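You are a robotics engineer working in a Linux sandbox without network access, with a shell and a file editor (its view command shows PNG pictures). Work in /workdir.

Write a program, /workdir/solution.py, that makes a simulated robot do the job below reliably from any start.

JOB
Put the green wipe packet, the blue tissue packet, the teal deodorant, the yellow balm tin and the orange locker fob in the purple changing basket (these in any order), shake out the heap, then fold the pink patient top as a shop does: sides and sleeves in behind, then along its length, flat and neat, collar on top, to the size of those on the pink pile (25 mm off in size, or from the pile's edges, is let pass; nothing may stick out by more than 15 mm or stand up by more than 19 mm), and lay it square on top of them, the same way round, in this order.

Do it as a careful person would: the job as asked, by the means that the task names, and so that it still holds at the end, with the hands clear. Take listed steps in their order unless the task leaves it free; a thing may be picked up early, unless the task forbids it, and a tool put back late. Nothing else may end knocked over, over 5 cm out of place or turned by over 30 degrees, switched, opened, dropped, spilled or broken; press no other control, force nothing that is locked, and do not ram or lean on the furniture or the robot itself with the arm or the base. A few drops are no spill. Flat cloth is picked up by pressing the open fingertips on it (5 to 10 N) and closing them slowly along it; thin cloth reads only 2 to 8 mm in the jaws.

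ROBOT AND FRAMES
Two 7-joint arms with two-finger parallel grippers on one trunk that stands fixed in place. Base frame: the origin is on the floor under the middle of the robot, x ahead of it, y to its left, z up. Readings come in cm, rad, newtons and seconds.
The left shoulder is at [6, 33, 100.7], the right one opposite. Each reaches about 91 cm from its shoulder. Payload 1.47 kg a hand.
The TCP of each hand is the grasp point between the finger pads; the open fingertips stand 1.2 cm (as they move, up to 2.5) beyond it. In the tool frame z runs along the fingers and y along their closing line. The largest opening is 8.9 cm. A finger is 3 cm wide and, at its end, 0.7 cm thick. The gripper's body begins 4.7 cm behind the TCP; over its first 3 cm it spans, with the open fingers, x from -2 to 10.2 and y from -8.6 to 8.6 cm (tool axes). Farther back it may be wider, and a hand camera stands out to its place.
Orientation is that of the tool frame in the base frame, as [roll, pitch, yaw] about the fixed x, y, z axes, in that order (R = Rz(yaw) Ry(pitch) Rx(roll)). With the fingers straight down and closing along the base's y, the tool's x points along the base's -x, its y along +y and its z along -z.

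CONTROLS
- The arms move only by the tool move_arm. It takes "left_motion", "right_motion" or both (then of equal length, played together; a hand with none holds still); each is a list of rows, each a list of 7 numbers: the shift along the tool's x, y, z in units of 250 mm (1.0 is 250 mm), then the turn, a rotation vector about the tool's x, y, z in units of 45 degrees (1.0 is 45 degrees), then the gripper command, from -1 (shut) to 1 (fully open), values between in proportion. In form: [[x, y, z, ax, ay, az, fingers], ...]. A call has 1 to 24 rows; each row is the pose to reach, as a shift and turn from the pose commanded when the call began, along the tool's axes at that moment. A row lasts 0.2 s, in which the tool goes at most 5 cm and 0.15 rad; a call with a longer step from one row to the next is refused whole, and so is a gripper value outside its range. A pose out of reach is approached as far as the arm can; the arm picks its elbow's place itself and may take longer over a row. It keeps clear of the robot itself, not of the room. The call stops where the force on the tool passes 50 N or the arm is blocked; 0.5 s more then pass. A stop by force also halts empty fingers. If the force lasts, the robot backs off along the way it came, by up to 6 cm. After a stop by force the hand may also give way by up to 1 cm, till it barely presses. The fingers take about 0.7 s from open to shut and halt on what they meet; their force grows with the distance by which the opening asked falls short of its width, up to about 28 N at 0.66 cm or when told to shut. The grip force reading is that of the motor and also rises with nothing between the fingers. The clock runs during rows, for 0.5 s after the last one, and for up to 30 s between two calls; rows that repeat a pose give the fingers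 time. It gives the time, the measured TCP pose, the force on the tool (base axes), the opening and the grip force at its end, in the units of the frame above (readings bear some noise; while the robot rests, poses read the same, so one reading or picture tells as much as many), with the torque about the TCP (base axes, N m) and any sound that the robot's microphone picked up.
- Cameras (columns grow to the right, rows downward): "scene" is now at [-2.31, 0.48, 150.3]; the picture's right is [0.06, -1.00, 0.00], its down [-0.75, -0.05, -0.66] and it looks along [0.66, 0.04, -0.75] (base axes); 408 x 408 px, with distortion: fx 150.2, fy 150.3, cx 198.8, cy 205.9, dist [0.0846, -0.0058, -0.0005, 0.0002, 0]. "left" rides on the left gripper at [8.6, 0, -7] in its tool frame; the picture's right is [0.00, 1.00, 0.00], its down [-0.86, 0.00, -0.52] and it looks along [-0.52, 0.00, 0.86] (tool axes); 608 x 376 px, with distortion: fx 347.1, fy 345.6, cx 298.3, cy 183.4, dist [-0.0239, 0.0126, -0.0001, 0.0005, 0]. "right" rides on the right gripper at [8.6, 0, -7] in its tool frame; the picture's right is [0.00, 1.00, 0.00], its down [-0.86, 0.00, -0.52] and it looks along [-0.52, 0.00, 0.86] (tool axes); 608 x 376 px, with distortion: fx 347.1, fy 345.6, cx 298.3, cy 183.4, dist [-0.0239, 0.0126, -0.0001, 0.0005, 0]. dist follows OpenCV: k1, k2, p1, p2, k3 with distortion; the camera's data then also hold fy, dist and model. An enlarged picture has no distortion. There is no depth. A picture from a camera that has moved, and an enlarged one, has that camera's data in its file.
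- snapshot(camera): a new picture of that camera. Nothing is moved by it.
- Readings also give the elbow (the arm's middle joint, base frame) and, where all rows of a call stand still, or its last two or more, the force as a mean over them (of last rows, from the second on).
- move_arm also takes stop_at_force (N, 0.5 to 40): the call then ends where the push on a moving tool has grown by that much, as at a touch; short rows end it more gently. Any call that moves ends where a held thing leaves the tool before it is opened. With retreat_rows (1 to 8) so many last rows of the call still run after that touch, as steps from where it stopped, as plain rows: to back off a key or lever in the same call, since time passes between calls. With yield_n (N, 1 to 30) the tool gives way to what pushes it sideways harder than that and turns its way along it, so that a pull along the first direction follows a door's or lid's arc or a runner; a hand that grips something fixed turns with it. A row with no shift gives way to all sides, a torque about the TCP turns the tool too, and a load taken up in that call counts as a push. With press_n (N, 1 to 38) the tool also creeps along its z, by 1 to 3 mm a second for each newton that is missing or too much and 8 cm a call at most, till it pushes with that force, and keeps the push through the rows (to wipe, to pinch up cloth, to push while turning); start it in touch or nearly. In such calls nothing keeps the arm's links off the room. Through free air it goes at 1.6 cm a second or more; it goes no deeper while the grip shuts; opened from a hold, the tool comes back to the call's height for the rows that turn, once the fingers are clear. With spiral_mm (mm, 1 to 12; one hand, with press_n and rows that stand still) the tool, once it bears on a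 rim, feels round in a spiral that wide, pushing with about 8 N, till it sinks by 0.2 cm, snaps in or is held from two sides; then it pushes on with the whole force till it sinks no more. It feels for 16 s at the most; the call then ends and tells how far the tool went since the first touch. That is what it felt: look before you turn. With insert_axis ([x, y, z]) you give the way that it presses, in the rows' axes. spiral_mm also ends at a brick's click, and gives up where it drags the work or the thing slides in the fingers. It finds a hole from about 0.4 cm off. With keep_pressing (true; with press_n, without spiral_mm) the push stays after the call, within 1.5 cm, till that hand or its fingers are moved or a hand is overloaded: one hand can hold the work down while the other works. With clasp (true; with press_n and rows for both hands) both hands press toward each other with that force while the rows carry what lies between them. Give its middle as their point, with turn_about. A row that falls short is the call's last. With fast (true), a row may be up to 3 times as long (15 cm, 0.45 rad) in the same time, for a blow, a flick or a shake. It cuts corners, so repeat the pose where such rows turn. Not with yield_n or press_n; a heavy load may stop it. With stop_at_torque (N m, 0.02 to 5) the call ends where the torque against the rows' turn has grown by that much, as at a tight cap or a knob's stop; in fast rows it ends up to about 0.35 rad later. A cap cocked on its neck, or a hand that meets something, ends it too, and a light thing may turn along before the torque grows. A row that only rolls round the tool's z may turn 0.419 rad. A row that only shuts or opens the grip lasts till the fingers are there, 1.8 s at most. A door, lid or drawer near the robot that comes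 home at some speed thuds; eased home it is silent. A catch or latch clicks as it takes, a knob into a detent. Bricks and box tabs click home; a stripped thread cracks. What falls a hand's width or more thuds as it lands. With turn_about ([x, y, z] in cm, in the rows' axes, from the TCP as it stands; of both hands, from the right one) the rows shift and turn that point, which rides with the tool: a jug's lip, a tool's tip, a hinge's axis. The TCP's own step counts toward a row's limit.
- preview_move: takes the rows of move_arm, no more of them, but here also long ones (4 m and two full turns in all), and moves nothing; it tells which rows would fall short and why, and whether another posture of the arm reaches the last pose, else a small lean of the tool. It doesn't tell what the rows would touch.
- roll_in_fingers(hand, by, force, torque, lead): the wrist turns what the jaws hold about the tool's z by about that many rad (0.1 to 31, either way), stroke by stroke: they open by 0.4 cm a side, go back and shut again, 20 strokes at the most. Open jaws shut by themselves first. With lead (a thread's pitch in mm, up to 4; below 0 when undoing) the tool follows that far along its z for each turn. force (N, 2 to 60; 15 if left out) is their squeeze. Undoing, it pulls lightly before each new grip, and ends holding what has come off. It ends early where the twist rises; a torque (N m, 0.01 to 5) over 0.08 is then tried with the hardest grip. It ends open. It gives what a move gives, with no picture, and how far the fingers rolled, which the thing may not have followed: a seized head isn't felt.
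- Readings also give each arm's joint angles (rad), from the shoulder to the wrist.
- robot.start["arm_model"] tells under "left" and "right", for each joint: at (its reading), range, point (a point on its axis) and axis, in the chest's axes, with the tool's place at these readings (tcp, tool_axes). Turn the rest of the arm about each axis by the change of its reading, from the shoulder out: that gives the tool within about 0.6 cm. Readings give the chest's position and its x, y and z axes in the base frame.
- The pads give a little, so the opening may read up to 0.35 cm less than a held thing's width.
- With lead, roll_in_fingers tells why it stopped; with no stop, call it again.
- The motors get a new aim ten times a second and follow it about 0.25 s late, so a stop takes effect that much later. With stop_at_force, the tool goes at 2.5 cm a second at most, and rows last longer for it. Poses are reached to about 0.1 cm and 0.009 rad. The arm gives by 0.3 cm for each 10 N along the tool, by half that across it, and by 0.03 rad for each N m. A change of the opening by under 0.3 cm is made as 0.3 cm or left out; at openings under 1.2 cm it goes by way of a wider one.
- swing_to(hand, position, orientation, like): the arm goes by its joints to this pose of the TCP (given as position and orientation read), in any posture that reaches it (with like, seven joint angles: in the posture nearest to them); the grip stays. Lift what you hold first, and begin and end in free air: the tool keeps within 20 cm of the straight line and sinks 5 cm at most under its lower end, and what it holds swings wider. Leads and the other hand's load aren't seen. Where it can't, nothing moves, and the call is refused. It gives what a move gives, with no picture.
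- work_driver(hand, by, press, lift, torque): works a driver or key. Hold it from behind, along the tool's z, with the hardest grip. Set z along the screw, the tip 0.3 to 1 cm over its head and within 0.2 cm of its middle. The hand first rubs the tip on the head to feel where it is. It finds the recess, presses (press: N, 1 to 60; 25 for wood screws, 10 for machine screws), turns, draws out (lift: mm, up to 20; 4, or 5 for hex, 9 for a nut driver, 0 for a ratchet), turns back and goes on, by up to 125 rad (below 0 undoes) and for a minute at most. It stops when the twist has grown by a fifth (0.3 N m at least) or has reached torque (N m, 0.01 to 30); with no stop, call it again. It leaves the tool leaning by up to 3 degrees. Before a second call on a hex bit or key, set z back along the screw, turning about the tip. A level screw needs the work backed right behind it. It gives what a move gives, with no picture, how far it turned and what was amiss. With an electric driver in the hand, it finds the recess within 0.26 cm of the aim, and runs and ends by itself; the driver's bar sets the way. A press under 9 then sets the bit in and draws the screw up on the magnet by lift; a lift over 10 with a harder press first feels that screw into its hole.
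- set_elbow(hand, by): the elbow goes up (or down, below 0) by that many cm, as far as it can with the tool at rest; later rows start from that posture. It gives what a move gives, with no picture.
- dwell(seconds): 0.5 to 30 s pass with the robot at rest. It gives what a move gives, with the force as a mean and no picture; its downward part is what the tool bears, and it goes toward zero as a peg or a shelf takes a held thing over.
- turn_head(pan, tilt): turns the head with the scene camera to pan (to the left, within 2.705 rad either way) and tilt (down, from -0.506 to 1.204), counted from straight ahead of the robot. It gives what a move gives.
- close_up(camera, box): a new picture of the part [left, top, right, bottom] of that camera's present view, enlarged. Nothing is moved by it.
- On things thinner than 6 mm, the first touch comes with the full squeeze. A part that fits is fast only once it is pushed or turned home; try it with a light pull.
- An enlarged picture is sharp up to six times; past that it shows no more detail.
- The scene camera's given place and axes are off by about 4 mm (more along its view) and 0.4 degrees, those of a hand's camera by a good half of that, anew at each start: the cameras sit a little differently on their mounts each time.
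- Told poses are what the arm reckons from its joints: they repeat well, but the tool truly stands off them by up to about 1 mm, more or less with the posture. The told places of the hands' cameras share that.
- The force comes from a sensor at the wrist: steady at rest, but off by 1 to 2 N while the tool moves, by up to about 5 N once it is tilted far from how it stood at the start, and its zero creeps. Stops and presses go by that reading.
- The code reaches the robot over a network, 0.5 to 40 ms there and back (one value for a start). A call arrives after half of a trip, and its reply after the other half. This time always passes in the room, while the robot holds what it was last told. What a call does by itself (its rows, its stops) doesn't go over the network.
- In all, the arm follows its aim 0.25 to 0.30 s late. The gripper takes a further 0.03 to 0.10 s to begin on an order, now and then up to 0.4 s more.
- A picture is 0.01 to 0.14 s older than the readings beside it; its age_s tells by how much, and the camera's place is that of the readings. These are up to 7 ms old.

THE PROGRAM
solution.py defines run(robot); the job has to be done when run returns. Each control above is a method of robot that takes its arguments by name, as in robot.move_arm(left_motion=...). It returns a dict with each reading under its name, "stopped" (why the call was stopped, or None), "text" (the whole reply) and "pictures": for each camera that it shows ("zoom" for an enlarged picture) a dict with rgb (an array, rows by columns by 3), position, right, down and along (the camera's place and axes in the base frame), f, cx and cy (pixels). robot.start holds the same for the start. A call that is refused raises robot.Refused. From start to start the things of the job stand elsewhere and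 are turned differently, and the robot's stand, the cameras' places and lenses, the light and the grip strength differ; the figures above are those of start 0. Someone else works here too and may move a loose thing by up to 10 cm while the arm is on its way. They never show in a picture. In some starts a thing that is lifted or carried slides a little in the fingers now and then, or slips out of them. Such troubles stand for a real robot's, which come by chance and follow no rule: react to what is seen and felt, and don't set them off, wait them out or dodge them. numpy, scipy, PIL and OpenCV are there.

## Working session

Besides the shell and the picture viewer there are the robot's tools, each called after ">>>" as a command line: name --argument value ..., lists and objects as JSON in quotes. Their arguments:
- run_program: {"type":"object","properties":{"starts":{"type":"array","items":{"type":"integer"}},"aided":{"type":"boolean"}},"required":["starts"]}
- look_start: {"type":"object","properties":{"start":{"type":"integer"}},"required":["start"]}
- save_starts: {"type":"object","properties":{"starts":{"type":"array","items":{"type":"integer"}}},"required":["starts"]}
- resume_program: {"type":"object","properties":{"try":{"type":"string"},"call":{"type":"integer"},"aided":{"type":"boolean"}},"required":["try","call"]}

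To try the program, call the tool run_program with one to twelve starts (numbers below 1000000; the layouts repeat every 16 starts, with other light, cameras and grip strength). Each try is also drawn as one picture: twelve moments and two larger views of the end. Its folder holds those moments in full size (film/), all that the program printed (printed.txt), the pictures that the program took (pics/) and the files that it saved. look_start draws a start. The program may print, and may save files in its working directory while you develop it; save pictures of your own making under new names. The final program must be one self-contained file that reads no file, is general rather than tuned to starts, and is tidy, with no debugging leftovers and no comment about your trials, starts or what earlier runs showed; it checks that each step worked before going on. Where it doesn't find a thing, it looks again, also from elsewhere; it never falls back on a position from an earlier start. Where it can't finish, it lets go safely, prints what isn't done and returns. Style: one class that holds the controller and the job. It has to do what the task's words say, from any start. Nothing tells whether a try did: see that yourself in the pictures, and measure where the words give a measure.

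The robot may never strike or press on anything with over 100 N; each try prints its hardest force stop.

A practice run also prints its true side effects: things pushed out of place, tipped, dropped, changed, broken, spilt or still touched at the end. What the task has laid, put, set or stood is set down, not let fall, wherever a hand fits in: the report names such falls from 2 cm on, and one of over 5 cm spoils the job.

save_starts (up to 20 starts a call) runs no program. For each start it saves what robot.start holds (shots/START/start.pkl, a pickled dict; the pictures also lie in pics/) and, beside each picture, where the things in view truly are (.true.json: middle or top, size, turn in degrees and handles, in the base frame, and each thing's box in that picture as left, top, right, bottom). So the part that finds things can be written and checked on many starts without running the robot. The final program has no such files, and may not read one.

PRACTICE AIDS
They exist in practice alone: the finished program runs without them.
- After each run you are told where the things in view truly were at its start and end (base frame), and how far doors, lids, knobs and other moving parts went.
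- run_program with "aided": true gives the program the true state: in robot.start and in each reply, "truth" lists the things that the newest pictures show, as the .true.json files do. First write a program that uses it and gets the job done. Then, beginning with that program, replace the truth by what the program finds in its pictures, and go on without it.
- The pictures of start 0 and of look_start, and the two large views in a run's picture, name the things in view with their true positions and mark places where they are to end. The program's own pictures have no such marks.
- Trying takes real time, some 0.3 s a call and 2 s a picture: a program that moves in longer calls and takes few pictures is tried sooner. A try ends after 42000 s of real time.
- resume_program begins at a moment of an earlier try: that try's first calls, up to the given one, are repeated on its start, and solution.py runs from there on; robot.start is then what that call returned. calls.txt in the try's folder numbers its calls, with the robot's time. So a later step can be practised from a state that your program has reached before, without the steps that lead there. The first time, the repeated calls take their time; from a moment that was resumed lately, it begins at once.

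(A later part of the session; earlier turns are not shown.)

View /tmp/m.png

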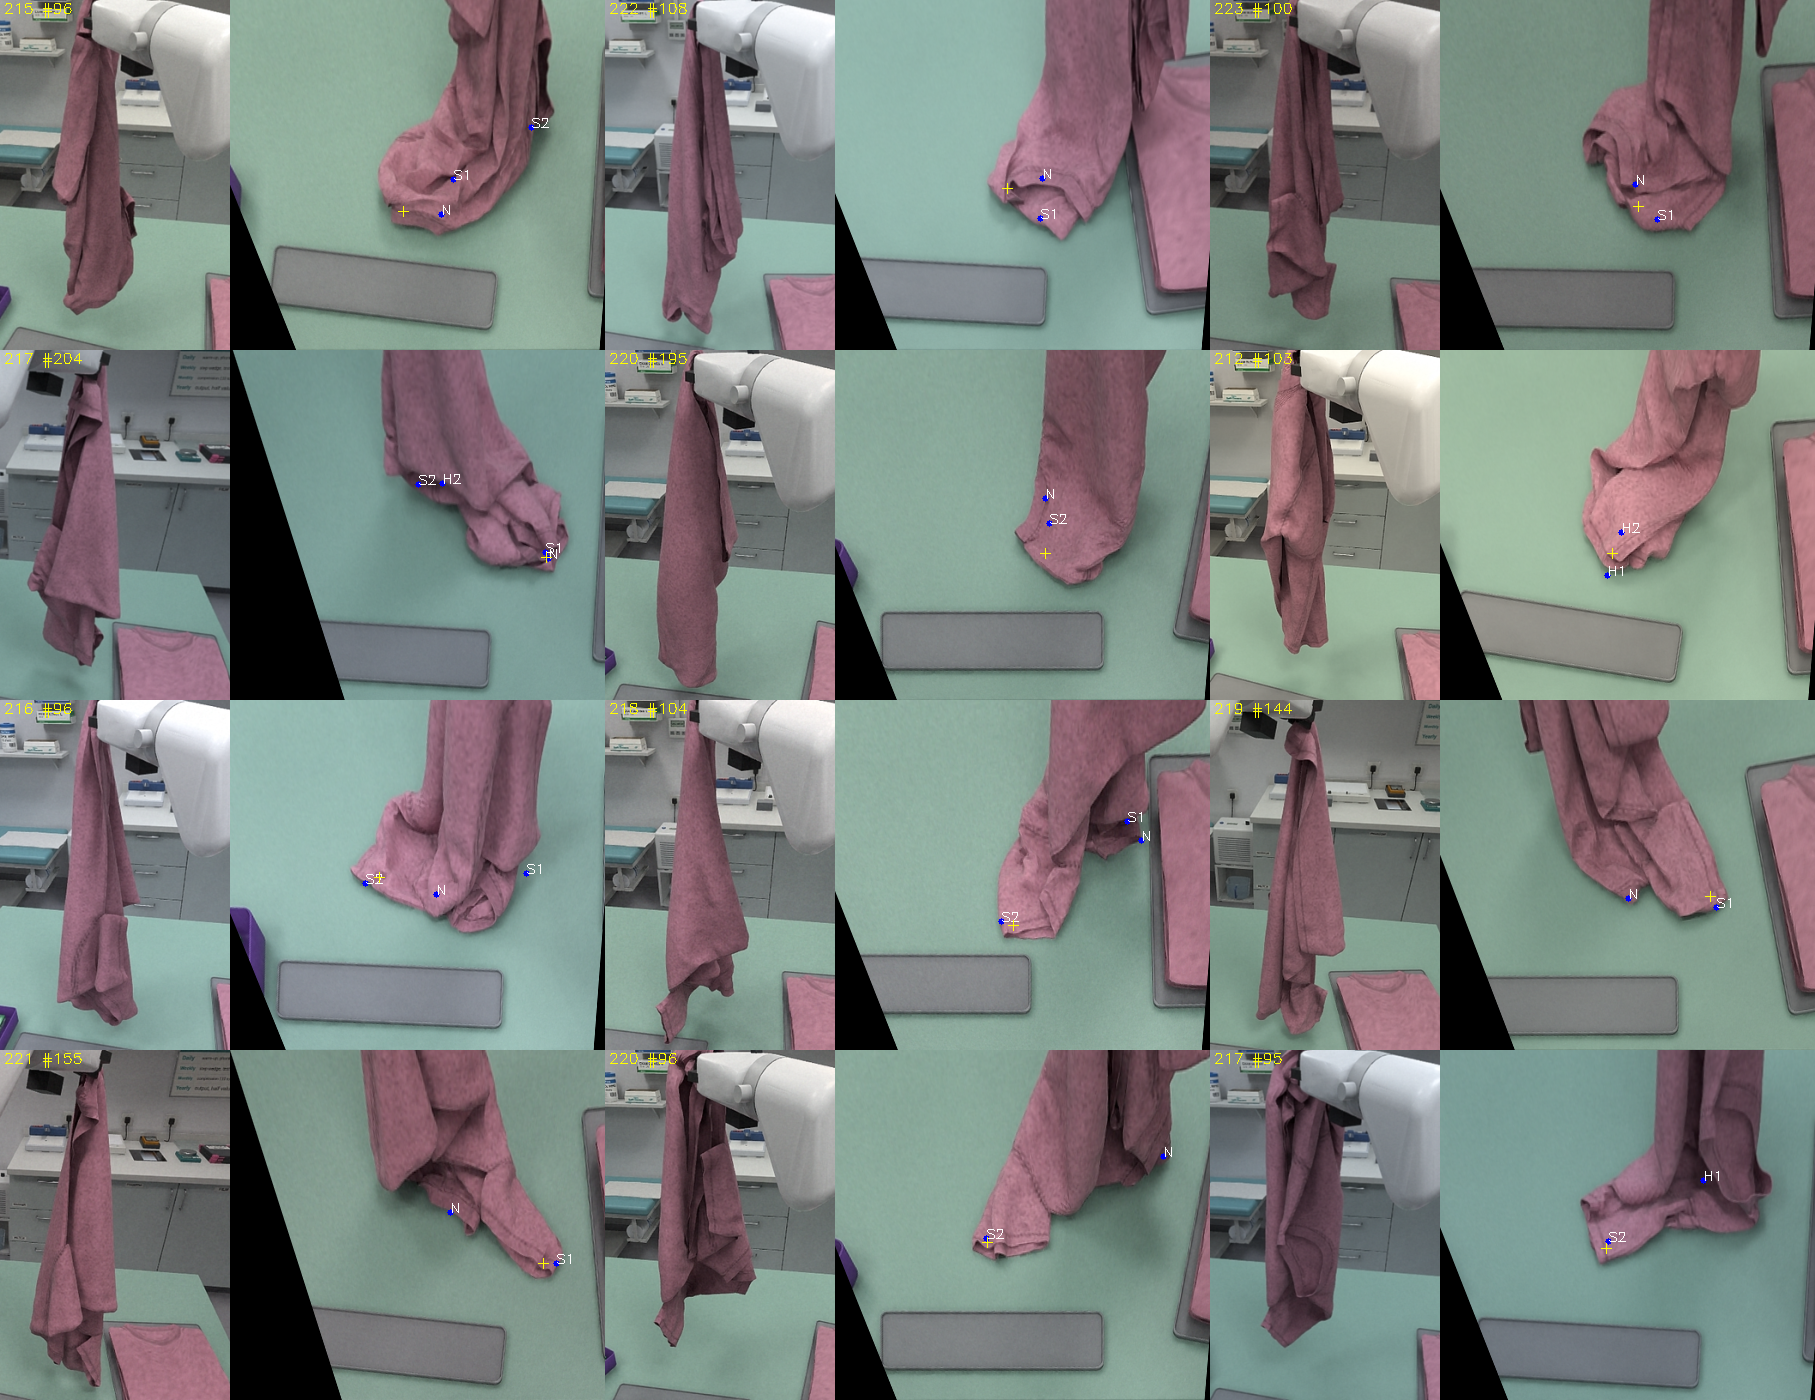

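```bash
cd /workdir; ls; ls src dev runs | head -150; wc -l src/*; uptime
```

```text
__pycache__
dev
pics
runs
shots
solution.py
src
start0
dev:
base.py
build.py
chain.py
cloth1.py
cls.py
col.py
dbg.py
dry.py
e1.py
e2.py
e3.py
e4.py
e5.py
e6.py
fake.py
ghost.py
holds.py
idx.py
kin.py
last.sh
lay.py
lib0.py
mk.sh
mont.py
necks.py
off.py
optfling.py
optfling2.py
optswing.py
prev.py
seq.py
src016
src020
stage.py
tips.py
tipv.py
util.py
x1.py
x2.py
x3.py

runs:
002_start1
003_start0
004_start0
005_start0
006_start0
007_start0
009_start0
009_start16
009_start32
009_start48
010_start0
011_start0
011_start16
011_start32
011_start48
012_start100
012_start101
012_start102
012_start103
012_start104
012_start105
012_start106
012_start107
012_start108
012_start109
012_start110
012_start111
013_start0
013_start1
013_start11
013_start12
013_start14
013_start15
013_start2
013_start3
013_start4
013_start5
013_start8
013_start9
014_start14
014_start5
015_start14
015_start5
016_start200
016_start201
016_start202
016_start203
016_start204
016_start205
016_start206
016_start207
016_start208
016_start209
016_start210
016_start211
017_start201
017_start203
017_start204
017_start206
018_start201
018_start203
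018_start204
018_start206
019_start206
020_start212
020_start213
020_start214
020_start215
020_start216
020_start217
020_start218
020_start219
020_start220
020_start221
020_start222
020_start223

src:
constants.txt
p0.py
p1.py
p2.py
p3.py
p4.py
p5.py
   10 src/constants.txt
  186 src/p0.py
  185 src/p1.py
   93 src/p2.py
  227 src/p3.py
  171 src/p4.py
   18 src/p5.py
  890 total
 23:34:48 up 14:13,  0 users,  load average: 0.00, 0.00, 0.00
```

```bash
cd /workdir; cat src/constants.txt; cat src/p0*; cat src/p1*
```

```text
LENGTH, WIDTH = 36.0, 27.6  # of a folded top
SHOULDERS = (0, 4, 7.5, 8.8, 12, 19), (0, 0.25, 1.05, -0.5, -1.7, -4.9)  # their outline, outward from the neck's middle
FINGER = 2.5  # how far the shut fingertips stand beyond the grasp point
CLOSING = [6, 6, 5.25, 4.5, 3.75, 3, 2.25, 1.5, 0]  # the openings, row by row, that gather flat cloth
AHEAD, LEFT = np.array([1.0, 0.0]), np.array([0.0, 1.0])
# Rows of (x, z) that throw the top out ahead by its hem, and of (distance past the pile's near edge, height over
# the pile) that swing it out over the pile once it is folded.
FLING = [(62, 139), (74, 139), (62, 138), (53, 137), (52, 137), (53, 139), (65, 134), (76, 128), (75, 139), (80, 130),
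         (83, 117), (81, 104), (72, 96), (63, 86)]
SWING = [(2, 38), (1, 38), (-11, 38), (-13, 37), (-2, 37), (10, 35), (16, 36), (15, 23), (14, 10)]
"""Tidies five toiletries into a basket, shakes out a top, folds it and lays it on its pile.

Lengths are in cm, in the robot's base frame.
"""
import cv2
import numpy as np
from scipy.optimize import least_squares
from scipy.spatial.transform import Rotation

TABLE, TRAY, PILE_TOP = 74.0, 74.4, 78.3
UP = np.array([0.0, 0.0, 1.0])
SIDE = {"left": 1, "right": -1}
OTHER = {"left": "right", "right": "left"}
SHOULDER = {"left": np.array([6.0, 33.0, 100.7]), "right": np.array([6.0, -33.0, 100.7])}
WRIST = np.array([7.6, 0.0, 24.7])  # from the wrist to the grasp point, in the axes of an unrolled tool
PARK = {"left": (42, 58, 108), "right": (42, -52, 108)}
REACH = 87.0
WIDE = 8.9

# Colours: ranges of log(red / green) and log(blue / green), counted from those of the table.
COLOURS = {
    "teal": ((-3, -0.17), (-0.05, 0.33)),
    "green": ((-3, -0.15), (-3, -0.15)),
    "blue": ((-3, 0.1), (0.27, 3)),
    "yellow": ((0.1, 0.48), (-3, -0.35)),
    "orange": ((0.52, 3), (-3, -0.17)),
    "purple": ((0.25, 3), (0.48, 3)),
    "pink": ((0.33, 3), (-0.05, 0.42)),
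}

# Name: its place in the basket, and the ways it can lie. Each gives the length (0 for an upright cylinder), width,
# foot and top of the coloured part, and the height at which to grip.
ITEMS = {
    "teal deodorant": ((-4.0, 5.8), [(0, 3.0, 0, 1.9, 5.1), (3.8, 3.0, 0.8, 2.2, 2.85)]),
    "green wipe packet": ((2.9, -4.4), [(7.0, 4.2, 0, 2.0, 2.75), (7.0, 2.0, 0, 4.2, 3.5)]),
    "blue tissue packet": ((2.9, 4.4), [(6.9, 4.45, 0, 2.2, 2.75), (6.9, 2.2, 0, 4.5, 3.5)]),
    "yellow balm tin": ((-4.0, -5.4), [(0, 3.6, 1.3, 2.2, 2.85)]),
    "orange locker fob": ((-4.0, -0.2), [(4.4, 2.95, 0.3, 1.4, 2.85), (4.4, 1.6, 0.3, 2.8, 3.0)]),
}
#CONSTANTS


class Job:
    def __init__(self, robot):
        self.robot = robot
        self.reply = robot.start
        self.aim = {hand: self.pose(hand) for hand in SIDE}
        self.jaws = {hand: WIDE for hand in SIDE}
        self.table_tint = {}
        self.head_error = np.eye(3)
        self.scene = self.pile = self.basket = None
        self.fold = {}

    # ---- Moving

    def pose(self, hand):
        turn = Rotation.from_euler("xyz", self.reply[hand + "_orientation"]).as_matrix()
        return np.array(self.reply[hand + "_position"], float), turn

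    def place(self, hand):
        return self.aim[hand][0]

    def opening(self, hand):
        return self.reply[hand + "_opening"]

    def force(self, hand):
        return np.array(self.reply[hand + "_contact_force"], float)

    @staticmethod
    def way(heading):
        return np.array([np.cos(np.radians(heading)), np.sin(np.radians(heading)), 0.0])

    @staticmethod
    def tool(heading, lean):
        """Fingers down, leaning toward the heading and closing across it (degrees)."""
        return Rotation.from_euler("ZYZ", [heading, 180 - lean, 180], degrees=True).as_matrix()

    @staticmethod
    def bearing(hand, point):
        x, y = np.asarray(point[:2]) - SHOULDER[hand][:2]
        return np.degrees(np.arctan2(y, x))

    @staticmethod
    def lean(hand, point, least=0.0, limit=62.0):
        """How far the tool must lean away from its shoulder for the wrist to stay within the limit."""
        leans = np.radians(np.arange(least, 111))
        offset = np.asarray(point, float) - SHOULDER[hand]
        spans = np.hypot(np.hypot(*offset[:2]) - WRIST[0] * np.cos(leans) - WRIST[2] * np.sin(leans),
                         offset[2] - WRIST[0] * np.sin(leans) + WRIST[2] * np.cos(leans))
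        return np.degrees(leans[np.argmin(np.maximum(spans, limit))])

    def outward(self, hand, point, least=0.0, limit=62.0, ridge=None):
        """The tool leaning just enough to reach the point; with ridge, its pads lie along that compass direction."""
        turn = self.tool(self.bearing(hand, point), self.lean(hand, point, least, limit))
        if ridge is None:
            return turn
        across = np.cross(turn[:, 2], self.way(ridge))
        across /= np.linalg.norm(across)
        return np.c_[np.cross(across, turn[:, 2]), across, turn[:, 2]]

    def play(self, paths, **options):
        """Plays rows of (position, orientation, opening) for one hand or both; tells if they all ran."""
        count = max(map(len, paths.values()))
        paths = {hand: rows + rows[-1:] * (count - len(rows)) for hand, rows in paths.items()}
        for first in range(0, count, 24):
            motions = {}
            for hand, rows in paths.items():
                origin, axes = self.aim[hand]
                motions[hand + "_motion"] = [
                    [*axes.T @ (point - origin) / 25, *Rotation.from_matrix(axes.T @ turn).as_rotvec() / (np.pi / 4),
                     float(np.clip(2 * jaws / WIDE - 1, -1, 1))] for point, turn, jaws in rows[first:first + 24]]
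            self.reply = self.robot.move_arm(**motions, **options)
            there = not self.reply["stopped"]
            for hand, rows in paths.items():
                point, turn, self.jaws[hand] = rows[first:first + 24][-1]
                got = self.pose(hand)
                miss = max(np.linalg.norm(got[0] - point), 15 * Rotation.from_matrix(turn.T @ got[1]).magnitude())
                self.aim[hand] = got if self.reply["stopped"] or "press_n" in options else (point, turn)
                if miss > 1.5:
                    self.aim[hand], there = got, False
            if not there:
                return False
        return True

    def go(self, *legs, step=4.8, rest=0, **options):
        """Moves through legs, each {hand: (position, orientation or None, opening if it changes)}."""
        hands = {hand for leg in legs for hand in leg}
        paths = {hand: [(*self.aim[hand], self.jaws[hand])] for hand in hands}
        for leg in legs:
            moves = {}
            for hand in hands:
                start, axes, jaws = paths[hand][-1]
                point, turn, jaws = (*leg.get(hand, (start, None)), jaws)[:3]
                swing = np.zeros(3) if turn is None else Rotation.from_matrix(axes.T @ turn).as_rotvec()
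                moves[hand] = start, np.array(point, float) - start, axes, swing, jaws
            need = max(max(np.linalg.norm(m[1]) / step, np.linalg.norm(m[3]) * 33 / max(step, 4.8)) for m in moves.values())
            count = max(1, int(np.ceil(need)))
            for hand, (start, shift, axes, swing, jaws) in moves.items():
                paths[hand] += [(start + shift * part, axes @ Rotation.from_rotvec(swing * part).as_matrix(), jaws)
                                for part in np.arange(1, count + 1) / count]
        if step > 4.9:
            options["fast"] = True
        return self.play({hand: rows[1:] + rows[-1:] * rest for hand, rows in paths.items()}, **options)

    def at(self, hand, point, *jaws, **style):
        """A leg that takes one hand to the point, or as near to it as the arm reaches."""
        offset = np.array(point, float) - SHOULDER[hand]
        offset[:2] *= min(np.sqrt(REACH ** 2 - offset[2] ** 2) / np.hypot(*offset[:2]), 1)
        point = SHOULDER[hand] + offset
        return {hand: (point, self.outward(hand, point, **style), *jaws)}

    def shifted(self, shift, *hands):
        """A leg that shifts the hands without turning them."""
        return {hand: (self.place(hand) + shift, None) for hand in hands}

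    def parked(self, *hands):
        return {hand: self.at(hand, PARK[hand], WIDE, least=20)[hand] for hand in hands}

    def grip(self, **openings):
        return self.play({hand: [(*self.aim[hand], jaws)] for hand, jaws in openings.items()})

    def swing(self, hand, point, turn):
        """Takes a hand to the pose by its joints, so that the elbow ends on top."""
        like = [-SIDE[hand] * np.radians(self.bearing(hand, point)), -0.3, 0, 2.2, 0, 0.8, 0]
        angles = Rotation.from_matrix(turn).as_euler("xyz")
        self.reply = self.robot.swing_to(hand=hand, position=point.tolist(), orientation=angles.tolist(), like=like)
        self.aim[hand] = self.pose(hand)

    def straighten(self, *hands, beyond=0.8):
        """Brings elbows that have drifted aside back on top, where the arms reach farthest and move most freely."""
        for hand in hands:
            if abs(self.reply[hand + "_joint angles"][2]) > beyond:
                try:
                    if self.holds(hand):
                        self.reply = self.robot.set_elbow(hand=hand, by=20)
                    else:
                        self.swing(hand, *self.aim[hand])
                except self.robot.Refused:
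                    print('refused to straighten', hand)  #D
                    continue

    def get_ready(self):
        for hand in SIDE:
            self.swing(hand, *self.parked(hand)[hand][:2])
        self.reply = self.robot.turn_head(pan=0.15, tilt=0.6)
        self.scene = self.snapshot("scene")
    # ---- Seeing

    @staticmethod
    def project(picture, points):
        offset = np.asarray(points, float) - picture["position"]
        depth = np.maximum(offset @ picture["along"], 1e-3)
        x, y = np.clip(offset @ picture["right"] / depth, -3, 3), np.clip(offset @ picture["down"] / depth, -3, 3)
        k1, k2, p1, p2, k3 = picture["dist"]
        r2 = np.minimum(x * x + y * y, 5)
        scale = 1 + k1 * r2 + k2 * r2 ** 2 + k3 * r2 ** 3
        x, y = x * scale + 2 * p1 * x * y + p2 * (r2 + 2 * x * x), y * scale + p1 * (r2 + 2 * y * y) + 2 * p2 * x * y
        return np.stack([picture["f"] * x + picture["cx"], picture["fy"] * y + picture["cy"]], -1)

    @staticmethod
    def shadow(picture, points, height):
        """Where the lines of sight through the points meet the given height."""
        offset = np.asarray(points, float) - picture["position"]
        return (picture["position"] + offset * (height - picture["position"][2]) / np.minimum(offset[..., 2:], -1e-3))[..., :2]

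    def develop(self, raw, camera):
        picture = {key: np.array(raw[key], float) for key in ("position", "right", "down", "along", "f", "cx", "cy")}
        picture.update(camera=camera, fy=raw.get("fy") or raw["f"], dist=np.zeros(5) if raw.get("dist") is None else raw["dist"])
        if camera == "scene":
            for axis in ("right", "down", "along"):
                picture[axis] = self.head_error @ picture[axis]
        level = np.log(cv2.GaussianBlur(np.asarray(raw["rgb"], np.float32), (0, 0), 0.8) + 4)
        picture["tint"] = np.dstack([level[..., 0] - level[..., 1], level[..., 2] - level[..., 1], level[..., 1]])
        if camera not in self.table_tint:
            self.table_tint[camera] = 0
            tint = self.sample(picture, self.level_grid((50, 125), (-40, 65), TABLE, 1.0)).reshape(-1, 3)
            tint = tint[tint[:, 2] > 4.2]
            greenest = np.median(tint[tint[:, 0] < np.percentile(tint[:, 0], 35)], 0)
            self.table_tint[camera] = np.median(tint[abs(tint - greenest)[:, :2].max(1) < 0.08], 0)
        return picture

    def snapshot(self, camera):
        return self.develop(self.robot.snapshot(camera=camera)["pictures"][camera], camera)

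    def zoom(self, points):
        """An enlarged picture from the head that takes in the points."""
        pixels = self.project(self.scene, np.reshape(points, (-1, 3)))
        size = self.scene["tint"].shape[0]
        half = min(np.ptp(pixels, axis=0).max() / 2 + 2, size / 2)
        middle = np.clip((pixels.min(0) + pixels.max(0)) / 2, half, size - half)
        box = [int(value) for value in (*middle - half, *middle + half)]
        return self.develop(self.robot.close_up(camera="scene", box=box)["pictures"]["zoom"], "scene")

    def sample(self, picture, points):
        """Redness, blueness and brightness at the points, each counted from the table's own."""
        pixels = self.project(picture, points).astype(np.float32)
        tint = cv2.remap(picture["tint"], pixels, None, cv2.INTER_LINEAR, borderValue=(np.nan,) * 3)
        return tint - self.table_tint[picture["camera"]]

    def shows(self, picture, grid, colour):
        """Where the picture shows the colour at the grid's points."""
        tint = self.sample(picture, grid)
        mask = tint[..., 2] > -1.9
        for channel, (low, high) in enumerate(COLOURS[colour]):
            mask &= (tint[..., channel] > low) & (tint[..., channel] < high)
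        return cv2.morphologyEx(mask.astype(np.uint8), cv2.MORPH_OPEN, np.ones((3, 3), np.uint8)) > 0

    @staticmethod
    def level_grid(xs, ys, height, pitch):
        x, y = np.meshgrid(np.arange(*xs, pitch), np.arange(*ys, pitch), indexing="ij")
        return np.dstack([x, y, np.full_like(x, height)])

    @staticmethod
    def patches(mask, least=1, bridge=1):
        """The connected parts of a mask, the largest first; gaps of up to bridge cells don't part them."""
        grown = cv2.dilate(mask.astype(np.uint8), np.ones((bridge, bridge), np.uint8))
        labels = cv2.connectedComponents(grown)[1] * mask
        areas = np.bincount(labels.ravel())[1:]
        return [labels == label + 1 for label in np.argsort(-areas)[:6] if areas[label] >= least]

    @staticmethod
    def turned(angle):
        return np.array([[np.cos(angle), -np.sin(angle)], [np.sin(angle), np.cos(angle)]])

    @staticmethod
    def rim(length, width, height, rounding=0.0):
        """Points round a level rectangle with rounded corners; without a length, round a circle."""
        length, rounding = (length, rounding) if length else (width, width / 2)
        angles = (np.arange(24) + 0.5) * np.pi / 12
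        ways = np.c_[np.cos(angles), np.sin(angles)]
        return np.c_[np.sign(ways) * [length / 2 - rounding, width / 2 - rounding] + ways * rounding, np.full(24, height)]

    def fit_solid(self, picture, spots, solid):
        """The place, turn and misfit of a solid whose outline, cast on the table, goes round the spots."""
        angles = np.arange(72) * np.pi / 36
        ways = np.array([np.cos(angles), np.sin(angles)])
        hull = cv2.convexHull(spots[:, :2].astype(np.float32))[:, 0]
        seen = (hull @ ways).max(0)

        def misfit(pose):
            points = np.c_[solid[:, :2] @ self.turned(pose[2]).T + pose[:2], solid[:, 2]]
            return (self.shadow(picture, points, TABLE) @ ways).max(0) - seen

        fits = [least_squares(misfit, [*hull.mean(0), angle], loss="soft_l1", f_scale=0.15, max_nfev=25) for angle in (-0.7, 0.02, 0.7, 1.5)]
        best = min(fits, key=lambda fit: fit.cost)
        return best.x[:2], (best.x[2] + np.pi / 2) % np.pi - np.pi / 2, np.abs(best.fun).mean()

    def find(self, picture, colour, solids, region, pitch):
        """The best match in the region for one of the solids: (place, turn, misfit, which solid), or None."""
        grid = self.level_grid(*region, TABLE, pitch)
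        least = min(np.prod(np.ptp(solid[:, :2], axis=0)) for solid in solids) / 6 / pitch ** 2
        fits = [(*self.fit_solid(picture, grid[patch], solid), which)
                for patch in self.patches(self.shows(picture, grid, colour), least, bridge=7)[:3]
                for which, solid in enumerate(solids)]
        return min(fits, key=lambda fit: fit[2] * (1 + fit[3]), default=None)

    def find_basket(self, picture):
        solid = np.vstack([self.rim(15, 20, TABLE + 5, 1.0), self.rim(13.4, 18.4, TABLE, 1.0)])
        return self.find(picture, "purple", [solid], ((44, 105), (20, 92)), 0.2)

    def find_pile(self, picture):
        solid = np.vstack([self.rim(LENGTH - 3.2, WIDTH, height, 0.8) - (1.4, 0, 0) for height in (PILE_TOP - 0.4, TRAY + 1)]
                          + [(LENGTH / 2 - 0.3, side * 7.5, PILE_TOP - 0.4) for side in (-1, 1)])
        return self.find(picture, "pink", [solid], ((44, 112), (-62, 12)), 0.2)

    def find_item(self, picture, name):
        solids = [np.vstack([self.rim(length, width, TRAY + height, 0.2) for height in (foot, top)])
                  for length, width, foot, top, _ in ITEMS[name][1]]
        if "deodorant" in name:  # upright, its cap hides the half that is turned away
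            solids[0] = solids[0][solids[0][:, 0] > 0]
        return self.find(picture, name.split()[0], solids, ((45, 100), (-20, 80)), 0.15)

    def within(self, spots, thing, length, width):
        """Which spots lie in a rectangle of that size round the thing."""
        local = abs((spots - thing[0]) @ self.turned(thing[1]))
        return (local[..., 0] < length / 2) & (local[..., 1] < width / 2)

    def cloth(self, picture, grid):
        """Where the picture shows the top at the grid's points, leaving out what lines up with the pile."""
        mask = self.shows(picture, grid, "pink")
        for height in (TRAY + 0.5, PILE_TOP):
            mask &= ~self.within(self.shadow(picture, grid, height), self.pile, LENGTH + 4, WIDTH + 4)
        found = self.patches(mask, 200)
        if not found:
            raise RuntimeError("the top is not where it should be")
        return found[0]

    def spread(self, xs, ys, picture=None, pitch=0.25):
        """The spots in that part of the table which the top covers, as the picture or else the head shows them."""
        grid = self.level_grid(xs, ys, TABLE + 0.6, pitch)
        return grid[self.cloth(picture or self.zoom(grid[::10, ::10]), grid)][:, :2]

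    @staticmethod
    def edge(spots, origin, way):
        """Where a line from the origin along the way leaves the cloth."""
        offset = spots - origin
        reach = (offset @ way)[abs(offset @ [-way[1], way[0]]) < 1.0]
        if len(reach) < 50:
            raise RuntimeError("the top's edge is not where it should be")
        return origin + way * np.percentile(reach, 99.5)

    def find_neck(self, spots, guess, heading, half):
        """The middle of the neck's edge, the top's turn and the misfit, from the outline that far to either side."""
        offsets, best = np.arange(-100, 101) * 0.3, (None, None, np.inf)
        for angle in np.radians(heading + np.arange(-21, 22, 3)):
            along, across = ((spots - guess) @ self.turned(angle)).T
            outline = np.full(len(offsets), -50.0)
            np.maximum.at(outline, np.clip(np.round(across / 0.3).astype(int) + 100, 0, 200), along)
            for middle in offsets[abs(offsets) < 9]:
                near = abs(offsets - middle) < half
                rest = outline[near] - np.interp(abs(offsets[near] - middle), *SHOULDERS)
                misfit = np.minimum(abs(rest - np.median(rest)), 2).mean()
                if misfit < best[2]:
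                    best = guess + self.turned(angle) @ (np.median(rest), middle), angle, misfit
        return best

    def neckline(self, picture, neck, height):
        """How plainly the seam of the front's deep neckline shows below the neck, from 0 to 1."""
        local = self.level_grid((-17, 2), (-12, 12), height, 0.2)
        grid = np.dstack([local[..., :2] @ self.turned(neck[1]).T + neck[0], local[..., 2]])
        inside = cv2.erode(self.shows(picture, grid, "pink").astype(np.float32), np.ones((3, 3)))
        light = np.nan_to_num(self.sample(picture, grid)[..., 2]) * inside
        near, wide = (cv2.GaussianBlur(light, (0, 0), blur) / (cv2.GaussianBlur(inside, (0, 0), blur) + 1e-3) for blur in (1, 4))
        dark = cv2.GaussianBlur(np.clip(wide - near, -0.03, 0.03) * inside, (0, 0), 1) / 0.03
        across, scores = np.linspace(-7.4, 7.4, 61), []
        for angle in np.radians([-6, -3, 0, 3, 6]):
            for depth in (0.8, 0.9, 1.0, 1.1, 1.2):
                arc = np.c_[depth * (0.075 * across ** 2 + 0.0004 * across ** 4), across] @ self.turned(angle).T
                rows, columns = np.round(arc / 0.2).astype(int).T
                scores += [dark[rows + low, columns + middle].mean() for low in range(25, 54) for middle in range(50, 71)]
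        return max(scores)
```

```bash
cd /workdir; cat src/p2*; cat src/p3*
```

```text
    def look_down(self, hand, spot, height, jaws=WIDE):
        """A picture from the hand's camera, held nearly straight over the spot."""
        way = np.radians(self.bearing(hand, spot))
        self.go(self.at(hand, (spot[0] - 5 * np.cos(way), spot[1] - 5 * np.sin(way), height), jaws, least=27))
        return self.snapshot(hand)

    def locate(self, hand, finder, guesses, height, misfit):
        """Looks down on one guess after another, and again on a poor match, until the finder is sure."""
        for guess in guesses:
            for _ in range(2):
                found = finder(self.look_down(hand, guess, height))
                print('locate', guess, found)  #D
                if found is None:
                    break
                if found[2] < misfit:
                    return found
                guess = found[0]
        return None

    def survey(self):
        """Finds the pile and the basket with the hands' cameras, and trues the head's camera up on them."""
        self.head_error = np.eye(3)
        seen = [self.find_pile(self.zoom(self.level_grid((46, 101), (-52, 4), TABLE, 9))),
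                self.find_basket(self.zoom(self.level_grid((46, 86), (34, 80), TABLE, 13)))]
        self.pile = self.locate("right", self.find_pile, [(seen[0] or [(72, -25)])[0], (72, -15), (72, -35)], 120, 0.9)
        self.go(self.parked("right"))
        self.basket = self.locate("left", self.find_basket, [(seen[1] or [(64, 55)])[0], (64, 45), (64, 65)], 100, 0.6)
        if self.pile is None or self.basket is None:
            raise LookupError("the pile or the basket is not to be seen")
        if all(seen):
            sights = [[np.append(found[0], TABLE + 3) - self.scene["position"] for found in pair]
                      for pair in ((self.pile, self.basket), seen)]
            error = Rotation.align_vectors(*sights)[0]
            print('head', seen, np.degrees(error.as_rotvec()).round(2).tolist())  #D
            if error.magnitude() < 0.03:
                self.head_error = error.as_matrix()

    # ---- The toiletries

    def pick(self, name, found):
        """Takes the item, looking again on the way down; gives its width and its height in the hand, or None."""
        for above in (11.5, 5.0):
            spot, angle, _, which = found
            length, width, _, _, height = ITEMS[name][1][which]
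            turn = self.tool(np.degrees(angle) if length else 0, 8)
            self.go({"left": ((*spot, TRAY + height + above), turn, WIDE if above > 6 else width + 1.7)})
            again = self.find_item(self.snapshot("left"), name)
            print('pick', name, found, again)  #D
            if again is None or np.linalg.norm(again[0] - spot) > (2.5 if above > 6 else 1.0):
                self.go(self.shifted((13 - above) * UP, "left"))
                return None
            if above > 6:
                found = again
        down = self.go({"left": ((*spot, TRAY + height), turn)}, stop_at_force=8)
        if down:
            self.grip(left=width - 0.45)
        if down and abs(self.opening("left") - width) < 0.41:
            return width, height
        self.grip(left=width + 1.7)
        self.go(self.shifted(12 * UP, "left"))
        return None

    def set_down(self, name, width, height):
        """Carries the held item over the basket and lowers it to the floor of its slot."""
        def over_slot(lift):
            slot = self.basket[0] + self.turned(self.basket[1]) @ ITEMS[name][0]
            return {"left": ((*slot, TRAY + height + lift), self.tool(np.degrees(self.basket[1]), 8))}

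        if not self.go(self.shifted(8 * UP, "left"), over_slot(8)):
            return False
        return self.go(over_slot(1.5)) and self.lower(over_slot(-0.6), width)

    def lower(self, leg, width):
        self.go(leg, stop_at_force=3)
        held = self.opening("left") > width - 0.41
        self.grip(left=width + 0.9)
        return held

    def stow(self, name):
        for _ in range(6):
            found = self.locate("left", lambda picture: self.find_item(picture, name),
                                [(65, 24), (58, 42), (58, 2), (74, 22), (70, 50)], 101, 0.7)
            if found is None:
                return False
            held = self.pick(name, found)
            if held is None:
                continue
            done = self.set_down(name, *held)
            self.go({"left": ((*self.place("left")[:2], 89), None)})
            if done:
                return True
        return False


    # ---- Handling cloth

    def tip(self, hand):
        point, turn = self.aim[hand]
        return point + FINGER * turn[:, 2]

    def middle(self):
        return (self.tip("left") + self.tip("right")) / 2

    def span(self):
        return np.linalg.norm(self.tip("left") - self.tip("right"))

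    def holds(self, hand):
        return self.jaws[hand] == 0 and self.opening(hand) > 0.08

    def check(self, *hands):
        if not all(map(self.holds, hands)):
            raise RuntimeError("the top is not in the fingers")

    def tray_edge(self, x):
        """How far to the left the pile's tray comes, that far ahead."""
        middle, angle = self.pile[:2]
        return middle[1] + 15.5 / np.cos(angle) + (x - middle[0]) * np.tan(angle)

    def pinch(self, **grips):
        """Presses open fingertips on the cloth and closes them along it; a grip is (point under it, orientation)."""
        poses = {}
        for hand, (point, turn) in grips.items():
            poses[hand] = point + 0.9 * UP - 2.3 * turn[:, 2] + 1.5 * np.clip(4 * turn[2, 0], -1, 1) * turn[:, 0], turn
        if self.go({hand: (point - 3 * axes[:, 2] + 4 * UP, axes, CLOSING[0]) for hand, (point, axes) in poses.items()}, poses):
            down = -sum(turn[2] for _, turn in poses.values())
            self.play({hand: [(*pose, jaws) for jaws in CLOSING] for hand, pose in poses.items()},
                      press_n=7, insert_axis=(down / np.linalg.norm(down)).tolist())
            self.go(self.shifted(1.5 * UP, *poses))
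        print('pinch', {hand: (grips[hand][0].round(1).tolist(), self.opening(hand)) for hand in grips})  #D

    def letting_go(self, *hands, jaws=4.0, back=7.0):
        """Legs that open the fingers and draw them back."""
        return ({hand: (self.place(hand), None, jaws) for hand in hands},
                {hand: (self.place(hand) - back * self.aim[hand][1][:, 2] + 2 * UP, None) for hand in hands})

    def aside(self, *hands):
        """A leg that takes empty hands out of the head's view, ready to come back."""
        return {hand: self.at(hand, (52, self.tray_edge(70) + 22 + 40 * SIDE[hand], 104), 6.0, least=10)[hand] for hand in hands}

    def pinch_tips(self, inset, **tips):
        """Pinches the parts of the cloth that stick out farthest; a tip is (the way it points, about where, how near)."""
        for attempt in range(3):
            ys = [near[1] for _, near, _ in tips.values()]
            spots = self.spread((50.5, 96), (min(ys) - 24, max(ys) + 24))
            spots = spots[~self.within(spots, self.pile, LENGTH + 10, WIDTH + 9) & ~self.within(spots, self.basket, 22, 27)]
            points = {}
            for hand, (way, near, within) in tips.items():
                own = spots[np.linalg.norm(spots - SHOULDER[hand][:2], axis=1) < 84]
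                if len(own) < 100:
                    raise RuntimeError("the top lies out of reach")
                reach = own @ self.way(way)[:2] - 3 * np.maximum(np.linalg.norm(own - near, axis=1) - within, 0)
                end = own[np.argmin(np.linalg.norm(own - own[reach > reach.max() - 0.6].mean(0), axis=1))]
                points[hand] = np.append(own[np.linalg.norm(own - end, axis=1) < inset + 2 * attempt].mean(0), TABLE)
                print('tip', hand, near, end)  #D
            lean = max(self.lean(hand, point + 3 * UP, 10, 61) for hand, point in points.items())
            self.pinch(**{hand: (point, self.tool(self.bearing(hand, point), lean)) for hand, point in points.items()})
            tips = {hand: tip for hand, tip in tips.items() if not self.holds(hand)}
            if not tips:
                return
            self.go(*self.letting_go(*tips), self.aside(*tips))
            self.straighten(*tips, beyond=0.4)
        raise RuntimeError("the top could not be pinched")

    def shake(self, *hands, rest=7):
        lifts = [-7, 0] * 3 + [0] * rest
        self.play({hand: [(self.place(hand) + lift * UP, self.aim[hand][1], 0.0) for lift in lifts] for hand in hands}, fast=True)
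        self.check(*hands)

    def hanging(self, *hands):
        """The top's outline as it hangs, from right to left: each y and how far it hangs below the fingertips there."""
        tips = np.array([self.tip(hand) for hand in hands])
        x, _, z = tips.mean(0)
        y, drop = np.meshgrid(np.arange(tips[:, 1].min() - 20, tips[:, 1].max() + 20, 0.5), np.arange(0, z - TABLE + 4, 0.5), indexing="ij")
        grid = np.dstack([np.full_like(y, x), y, z - drop])
        depths = (self.cloth(self.zoom(grid[::10, ::10]), grid) * drop).max(1)
        print('outline', hands, round(self.span(), 1), depths[2::6].round().astype(int))  #D
        return y[:, 0], depths

    def apart(self, span, x, y, z, least=30):
        """A leg that holds the hands side by side."""
        return {hand: self.at(hand, (x, y + side * span / 2, z), least=least)[hand] for hand, side in SIDE.items()}

    def part(self, by):
        """Moves the hands, which stand side by side, that much farther apart."""
        self.go({hand: (self.place(hand) + (0, side * by / 2, 0), None) for hand, side in SIDE.items()})
        self.check(*SIDE)

    def stretch(self, most, step, pull):
        """Parts the hands until the cloth between them is taut, with about that pull."""
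        slack = self.force("right")[1] - self.force("left")[1]
        while self.span() < most:
            self.part(step)
            felt = (self.force("right")[1] - self.force("left")[1] - slack) / 2
            print('stretch', round(self.span(), 1), round(felt, 1))  #D
            if felt > 1.1:
                if abs(pull - felt) > 0.5:
                    self.part(np.clip((pull - felt) / 1.3, -0.8 * step, 1.0))
                return

    # ---- Shaking the heap out

    def hang(self, hand):
        """Lifts the top by one hand, the other letting go, shakes it and gives its length."""
        other, side = OTHER[hand], SIDE[hand]
        y = 12 if hand == "right" else self.tray_edge(70) + 15
        if self.holds(other):
            self.go({**self.at(hand, (70, y + 8 * side, 118), least=30), **self.at(other, (74, y - 22 * side, 108), least=30)})
            self.grip(**{other: WIDE})
        else:
            self.go(self.at(hand, (70, y, 110), least=30))
        self.go({**self.at(hand, (63, y, 149)), **self.parked(other)})
        self.straighten(other)
        self.shake(hand)
        return self.hanging(hand)[1].max()

    def hand_over(self, hand, length):
        """Trails the lowest tip on the table and pinches it with the other hand."""
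        heading = 37 if hand == "left" else -45
        start = np.array([66.5, self.place(hand)[1], min(TABLE + length + 2, 149)])
        self.go(self.at(hand, start, limit=63), self.at(hand, start + 21 * self.way(heading) - 17 * UP, limit=63), step=3.5)
        self.check(hand)
        self.pinch_tips(4, **{OTHER[hand]: (heading + 180, (start + 3 * self.way(heading))[:2], 14)})

    def take_diagonal(self):
        """Passes the top from hand to hand by its lowest tip until they hold two far ends; gives their distance."""
        hand = max(SIDE, key=self.holds)
        free = [OTHER[hand]] if self.holds(hand) else list(SIDE)
        self.go(*self.letting_go(*free), self.parked(*free))
        self.straighten(*free, beyond=0.3)
        if not self.holds(hand):
            self.pinch_tips(4, left=(143, np.array([76.0, 12.0]), 18))
        for passes in range(6):
            length = self.hang(hand)
            self.hand_over(hand, length)
            hand = OTHER[hand]
            if passes and length > 58:
                return length
        raise RuntimeError("the top does not hang out to its length")

    def hold_up(self, span):
        """Holds the top up taut between the hands, shakes it and gives its outline."""
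        y = self.tray_edge(60) + 26
        self.go(self.apart(min(span, max(self.span(), 30)), 70, y, 112), self.apart(span, 62, y, 142, least=60))
        self.stretch(82, 2.8, 0.8)
        self.shake(*SIDE)
        return self.hanging(*SIDE)

    def trail(self, tip, depth, goal):
        """Legs that lower the hanging top so that its part at y = tip lies stretched toward the robot at y = goal."""
        span, y, z = self.place("left")[1] - self.place("right")[1], goal + self.middle()[1] - tip, TABLE + depth + 3
        return self.apart(span - 1.5, 66, y, z), self.apart(span - 4, 84, y, max(z - 17, 89))

    def take_next_corner(self, ys, depths):
        """Moves one hand to the hanging tip that lies at the same end of the top as the other hand's; gives a safe span."""
        offsets = ys - self.middle()[1]
        steps = (depths[:-8] - depths[8:]) * np.sign(offsets[4:-4]) * (abs(offsets[4:-4]) < self.span() / 2 - 4)
        if self.span() > 53 and steps.max() > 15:  # a sleeve's notch points to the hand that has the hem
            side = -np.sign(offsets[steps.argmax() + 4])
            best, span = np.argmax((depths - 0.8 * side * offsets) * (depths > 20)), 44
        else:  # the top hangs lowest on the side of the hand to be kept
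            side = 1 if offsets[depths > depths.max() - 10].mean() > 0 else -1
            best, span = np.argmax(depths), 30 if self.span() > 53 else 44
        keeper, mover = ("left", "right") if side > 0 else ("right", "left")
        goal = np.array([70, self.tray_edge(70) + 18])
        y = goal[1] + side * max(abs(self.tip(keeper)[1] - ys[best]) - 6, 24)
        print('next corner', keeper, steps.max(), offsets[best], depths[best], span)  #D
        self.go(*self.trail(ys[best], depths[best], goal[1]),
                {**self.at(keeper, (84, y, 90), least=30), **self.at(mover, (86, y - side * (self.span() - 16), 86), least=30)}, step=3.5)
        self.go(*self.letting_go(mover), self.aside(mover))
        self.check(keeper)
        self.straighten(mover)
        self.pinch_tips(4, **{mover: (180, goal, 11)})
        return span

    def flip(self, ys, depths):
        """Lays the hanging top down and takes it by the two corners of its lower end; gives a safe span."""
        y = self.tray_edge(70) + 27
        low = ys[depths > depths.max() - 9].mean()
        self.go(*self.trail(low, depths.max(), y), self.apart(min(self.span() - 4, 44), 85, y, 86), step=3.5)
        self.go(*self.letting_go(*SIDE, jaws=6.0), self.apart(64, 62, y, 106, least=10))
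        self.straighten(*SIDE, beyond=0.3)
        self.pinch_tips(5.5, **{hand: (180 - 45 * side, np.array([69, y + 20 * side]), 13) for hand, side in SIDE.items()})
        return self.span() - 3

    def take_hem(self):
        """Gets the top to hang open by the two corners of its hem."""
        span, end = min(self.take_diagonal() - 12, 56), None
        for _ in range(7):
            ys, depths = self.hold_up(span)
            wide = self.span() > 53
            evenness = np.sum(depths > depths.max() - 9) / np.sum(depths > depths.max() - 25)
            square = evenness > (0.85 if wide else 0.7)
            print('hold', end, round(self.span(), 1), round(evenness, 2), np.sum(depths > depths.max() - 25) / 2, depths.max())  #D
            if end == "hem" and square and not wide:
                return
            if square or end == "neck":
                # Only the sleeves span so wide. Corners that were kept are twisted, so the hem is always taken afresh.
                end = "hem" if wide or end == "neck" else "neck"
                span = self.flip(ys, depths)
            else:
                end = None
                span = self.take_next_corner(ys, depths)
        raise RuntimeError("the hem's corners were not found")

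    def lay_out(self):
        """Throws the top out flat on the table, neck ahead, and draws its hem to the near edge."""
        span, y = self.place("left")[1] - self.place("right")[1] - 0.5, self.tray_edge(60) + 25
        legs = [self.apart(span, x, y, z, least=np.interp(z, (86, 132), (10, 62))) for x, z in FLING]
        for _ in range(3):
            self.go(legs[0], rest=2)
            self.straighten(*SIDE, beyond=0.5)
            self.go(*legs[1:], step=14.8)
            self.go(self.apart(span, 53, self.tray_edge(56) + 6.5 + WIDTH / 2, 82, least=20), step=3)
            self.check(*SIDE)
            spots = self.spread((54, 128), (y - 39, y + 35), pitch=0.4)
            neck = np.percentile(spots[abs(spots[:, 1] - np.median(spots[:, 1])) < 12, 0], 99.5)
            print('laid out', neck, len(spots) * 0.16, [np.sum(abs(spots[:, 0] - x) < 2) * 0.04 for x in range(60, 112, 8)])  #D
            if neck > 103:
                return
        raise RuntimeError("the top does not lie flat")
```

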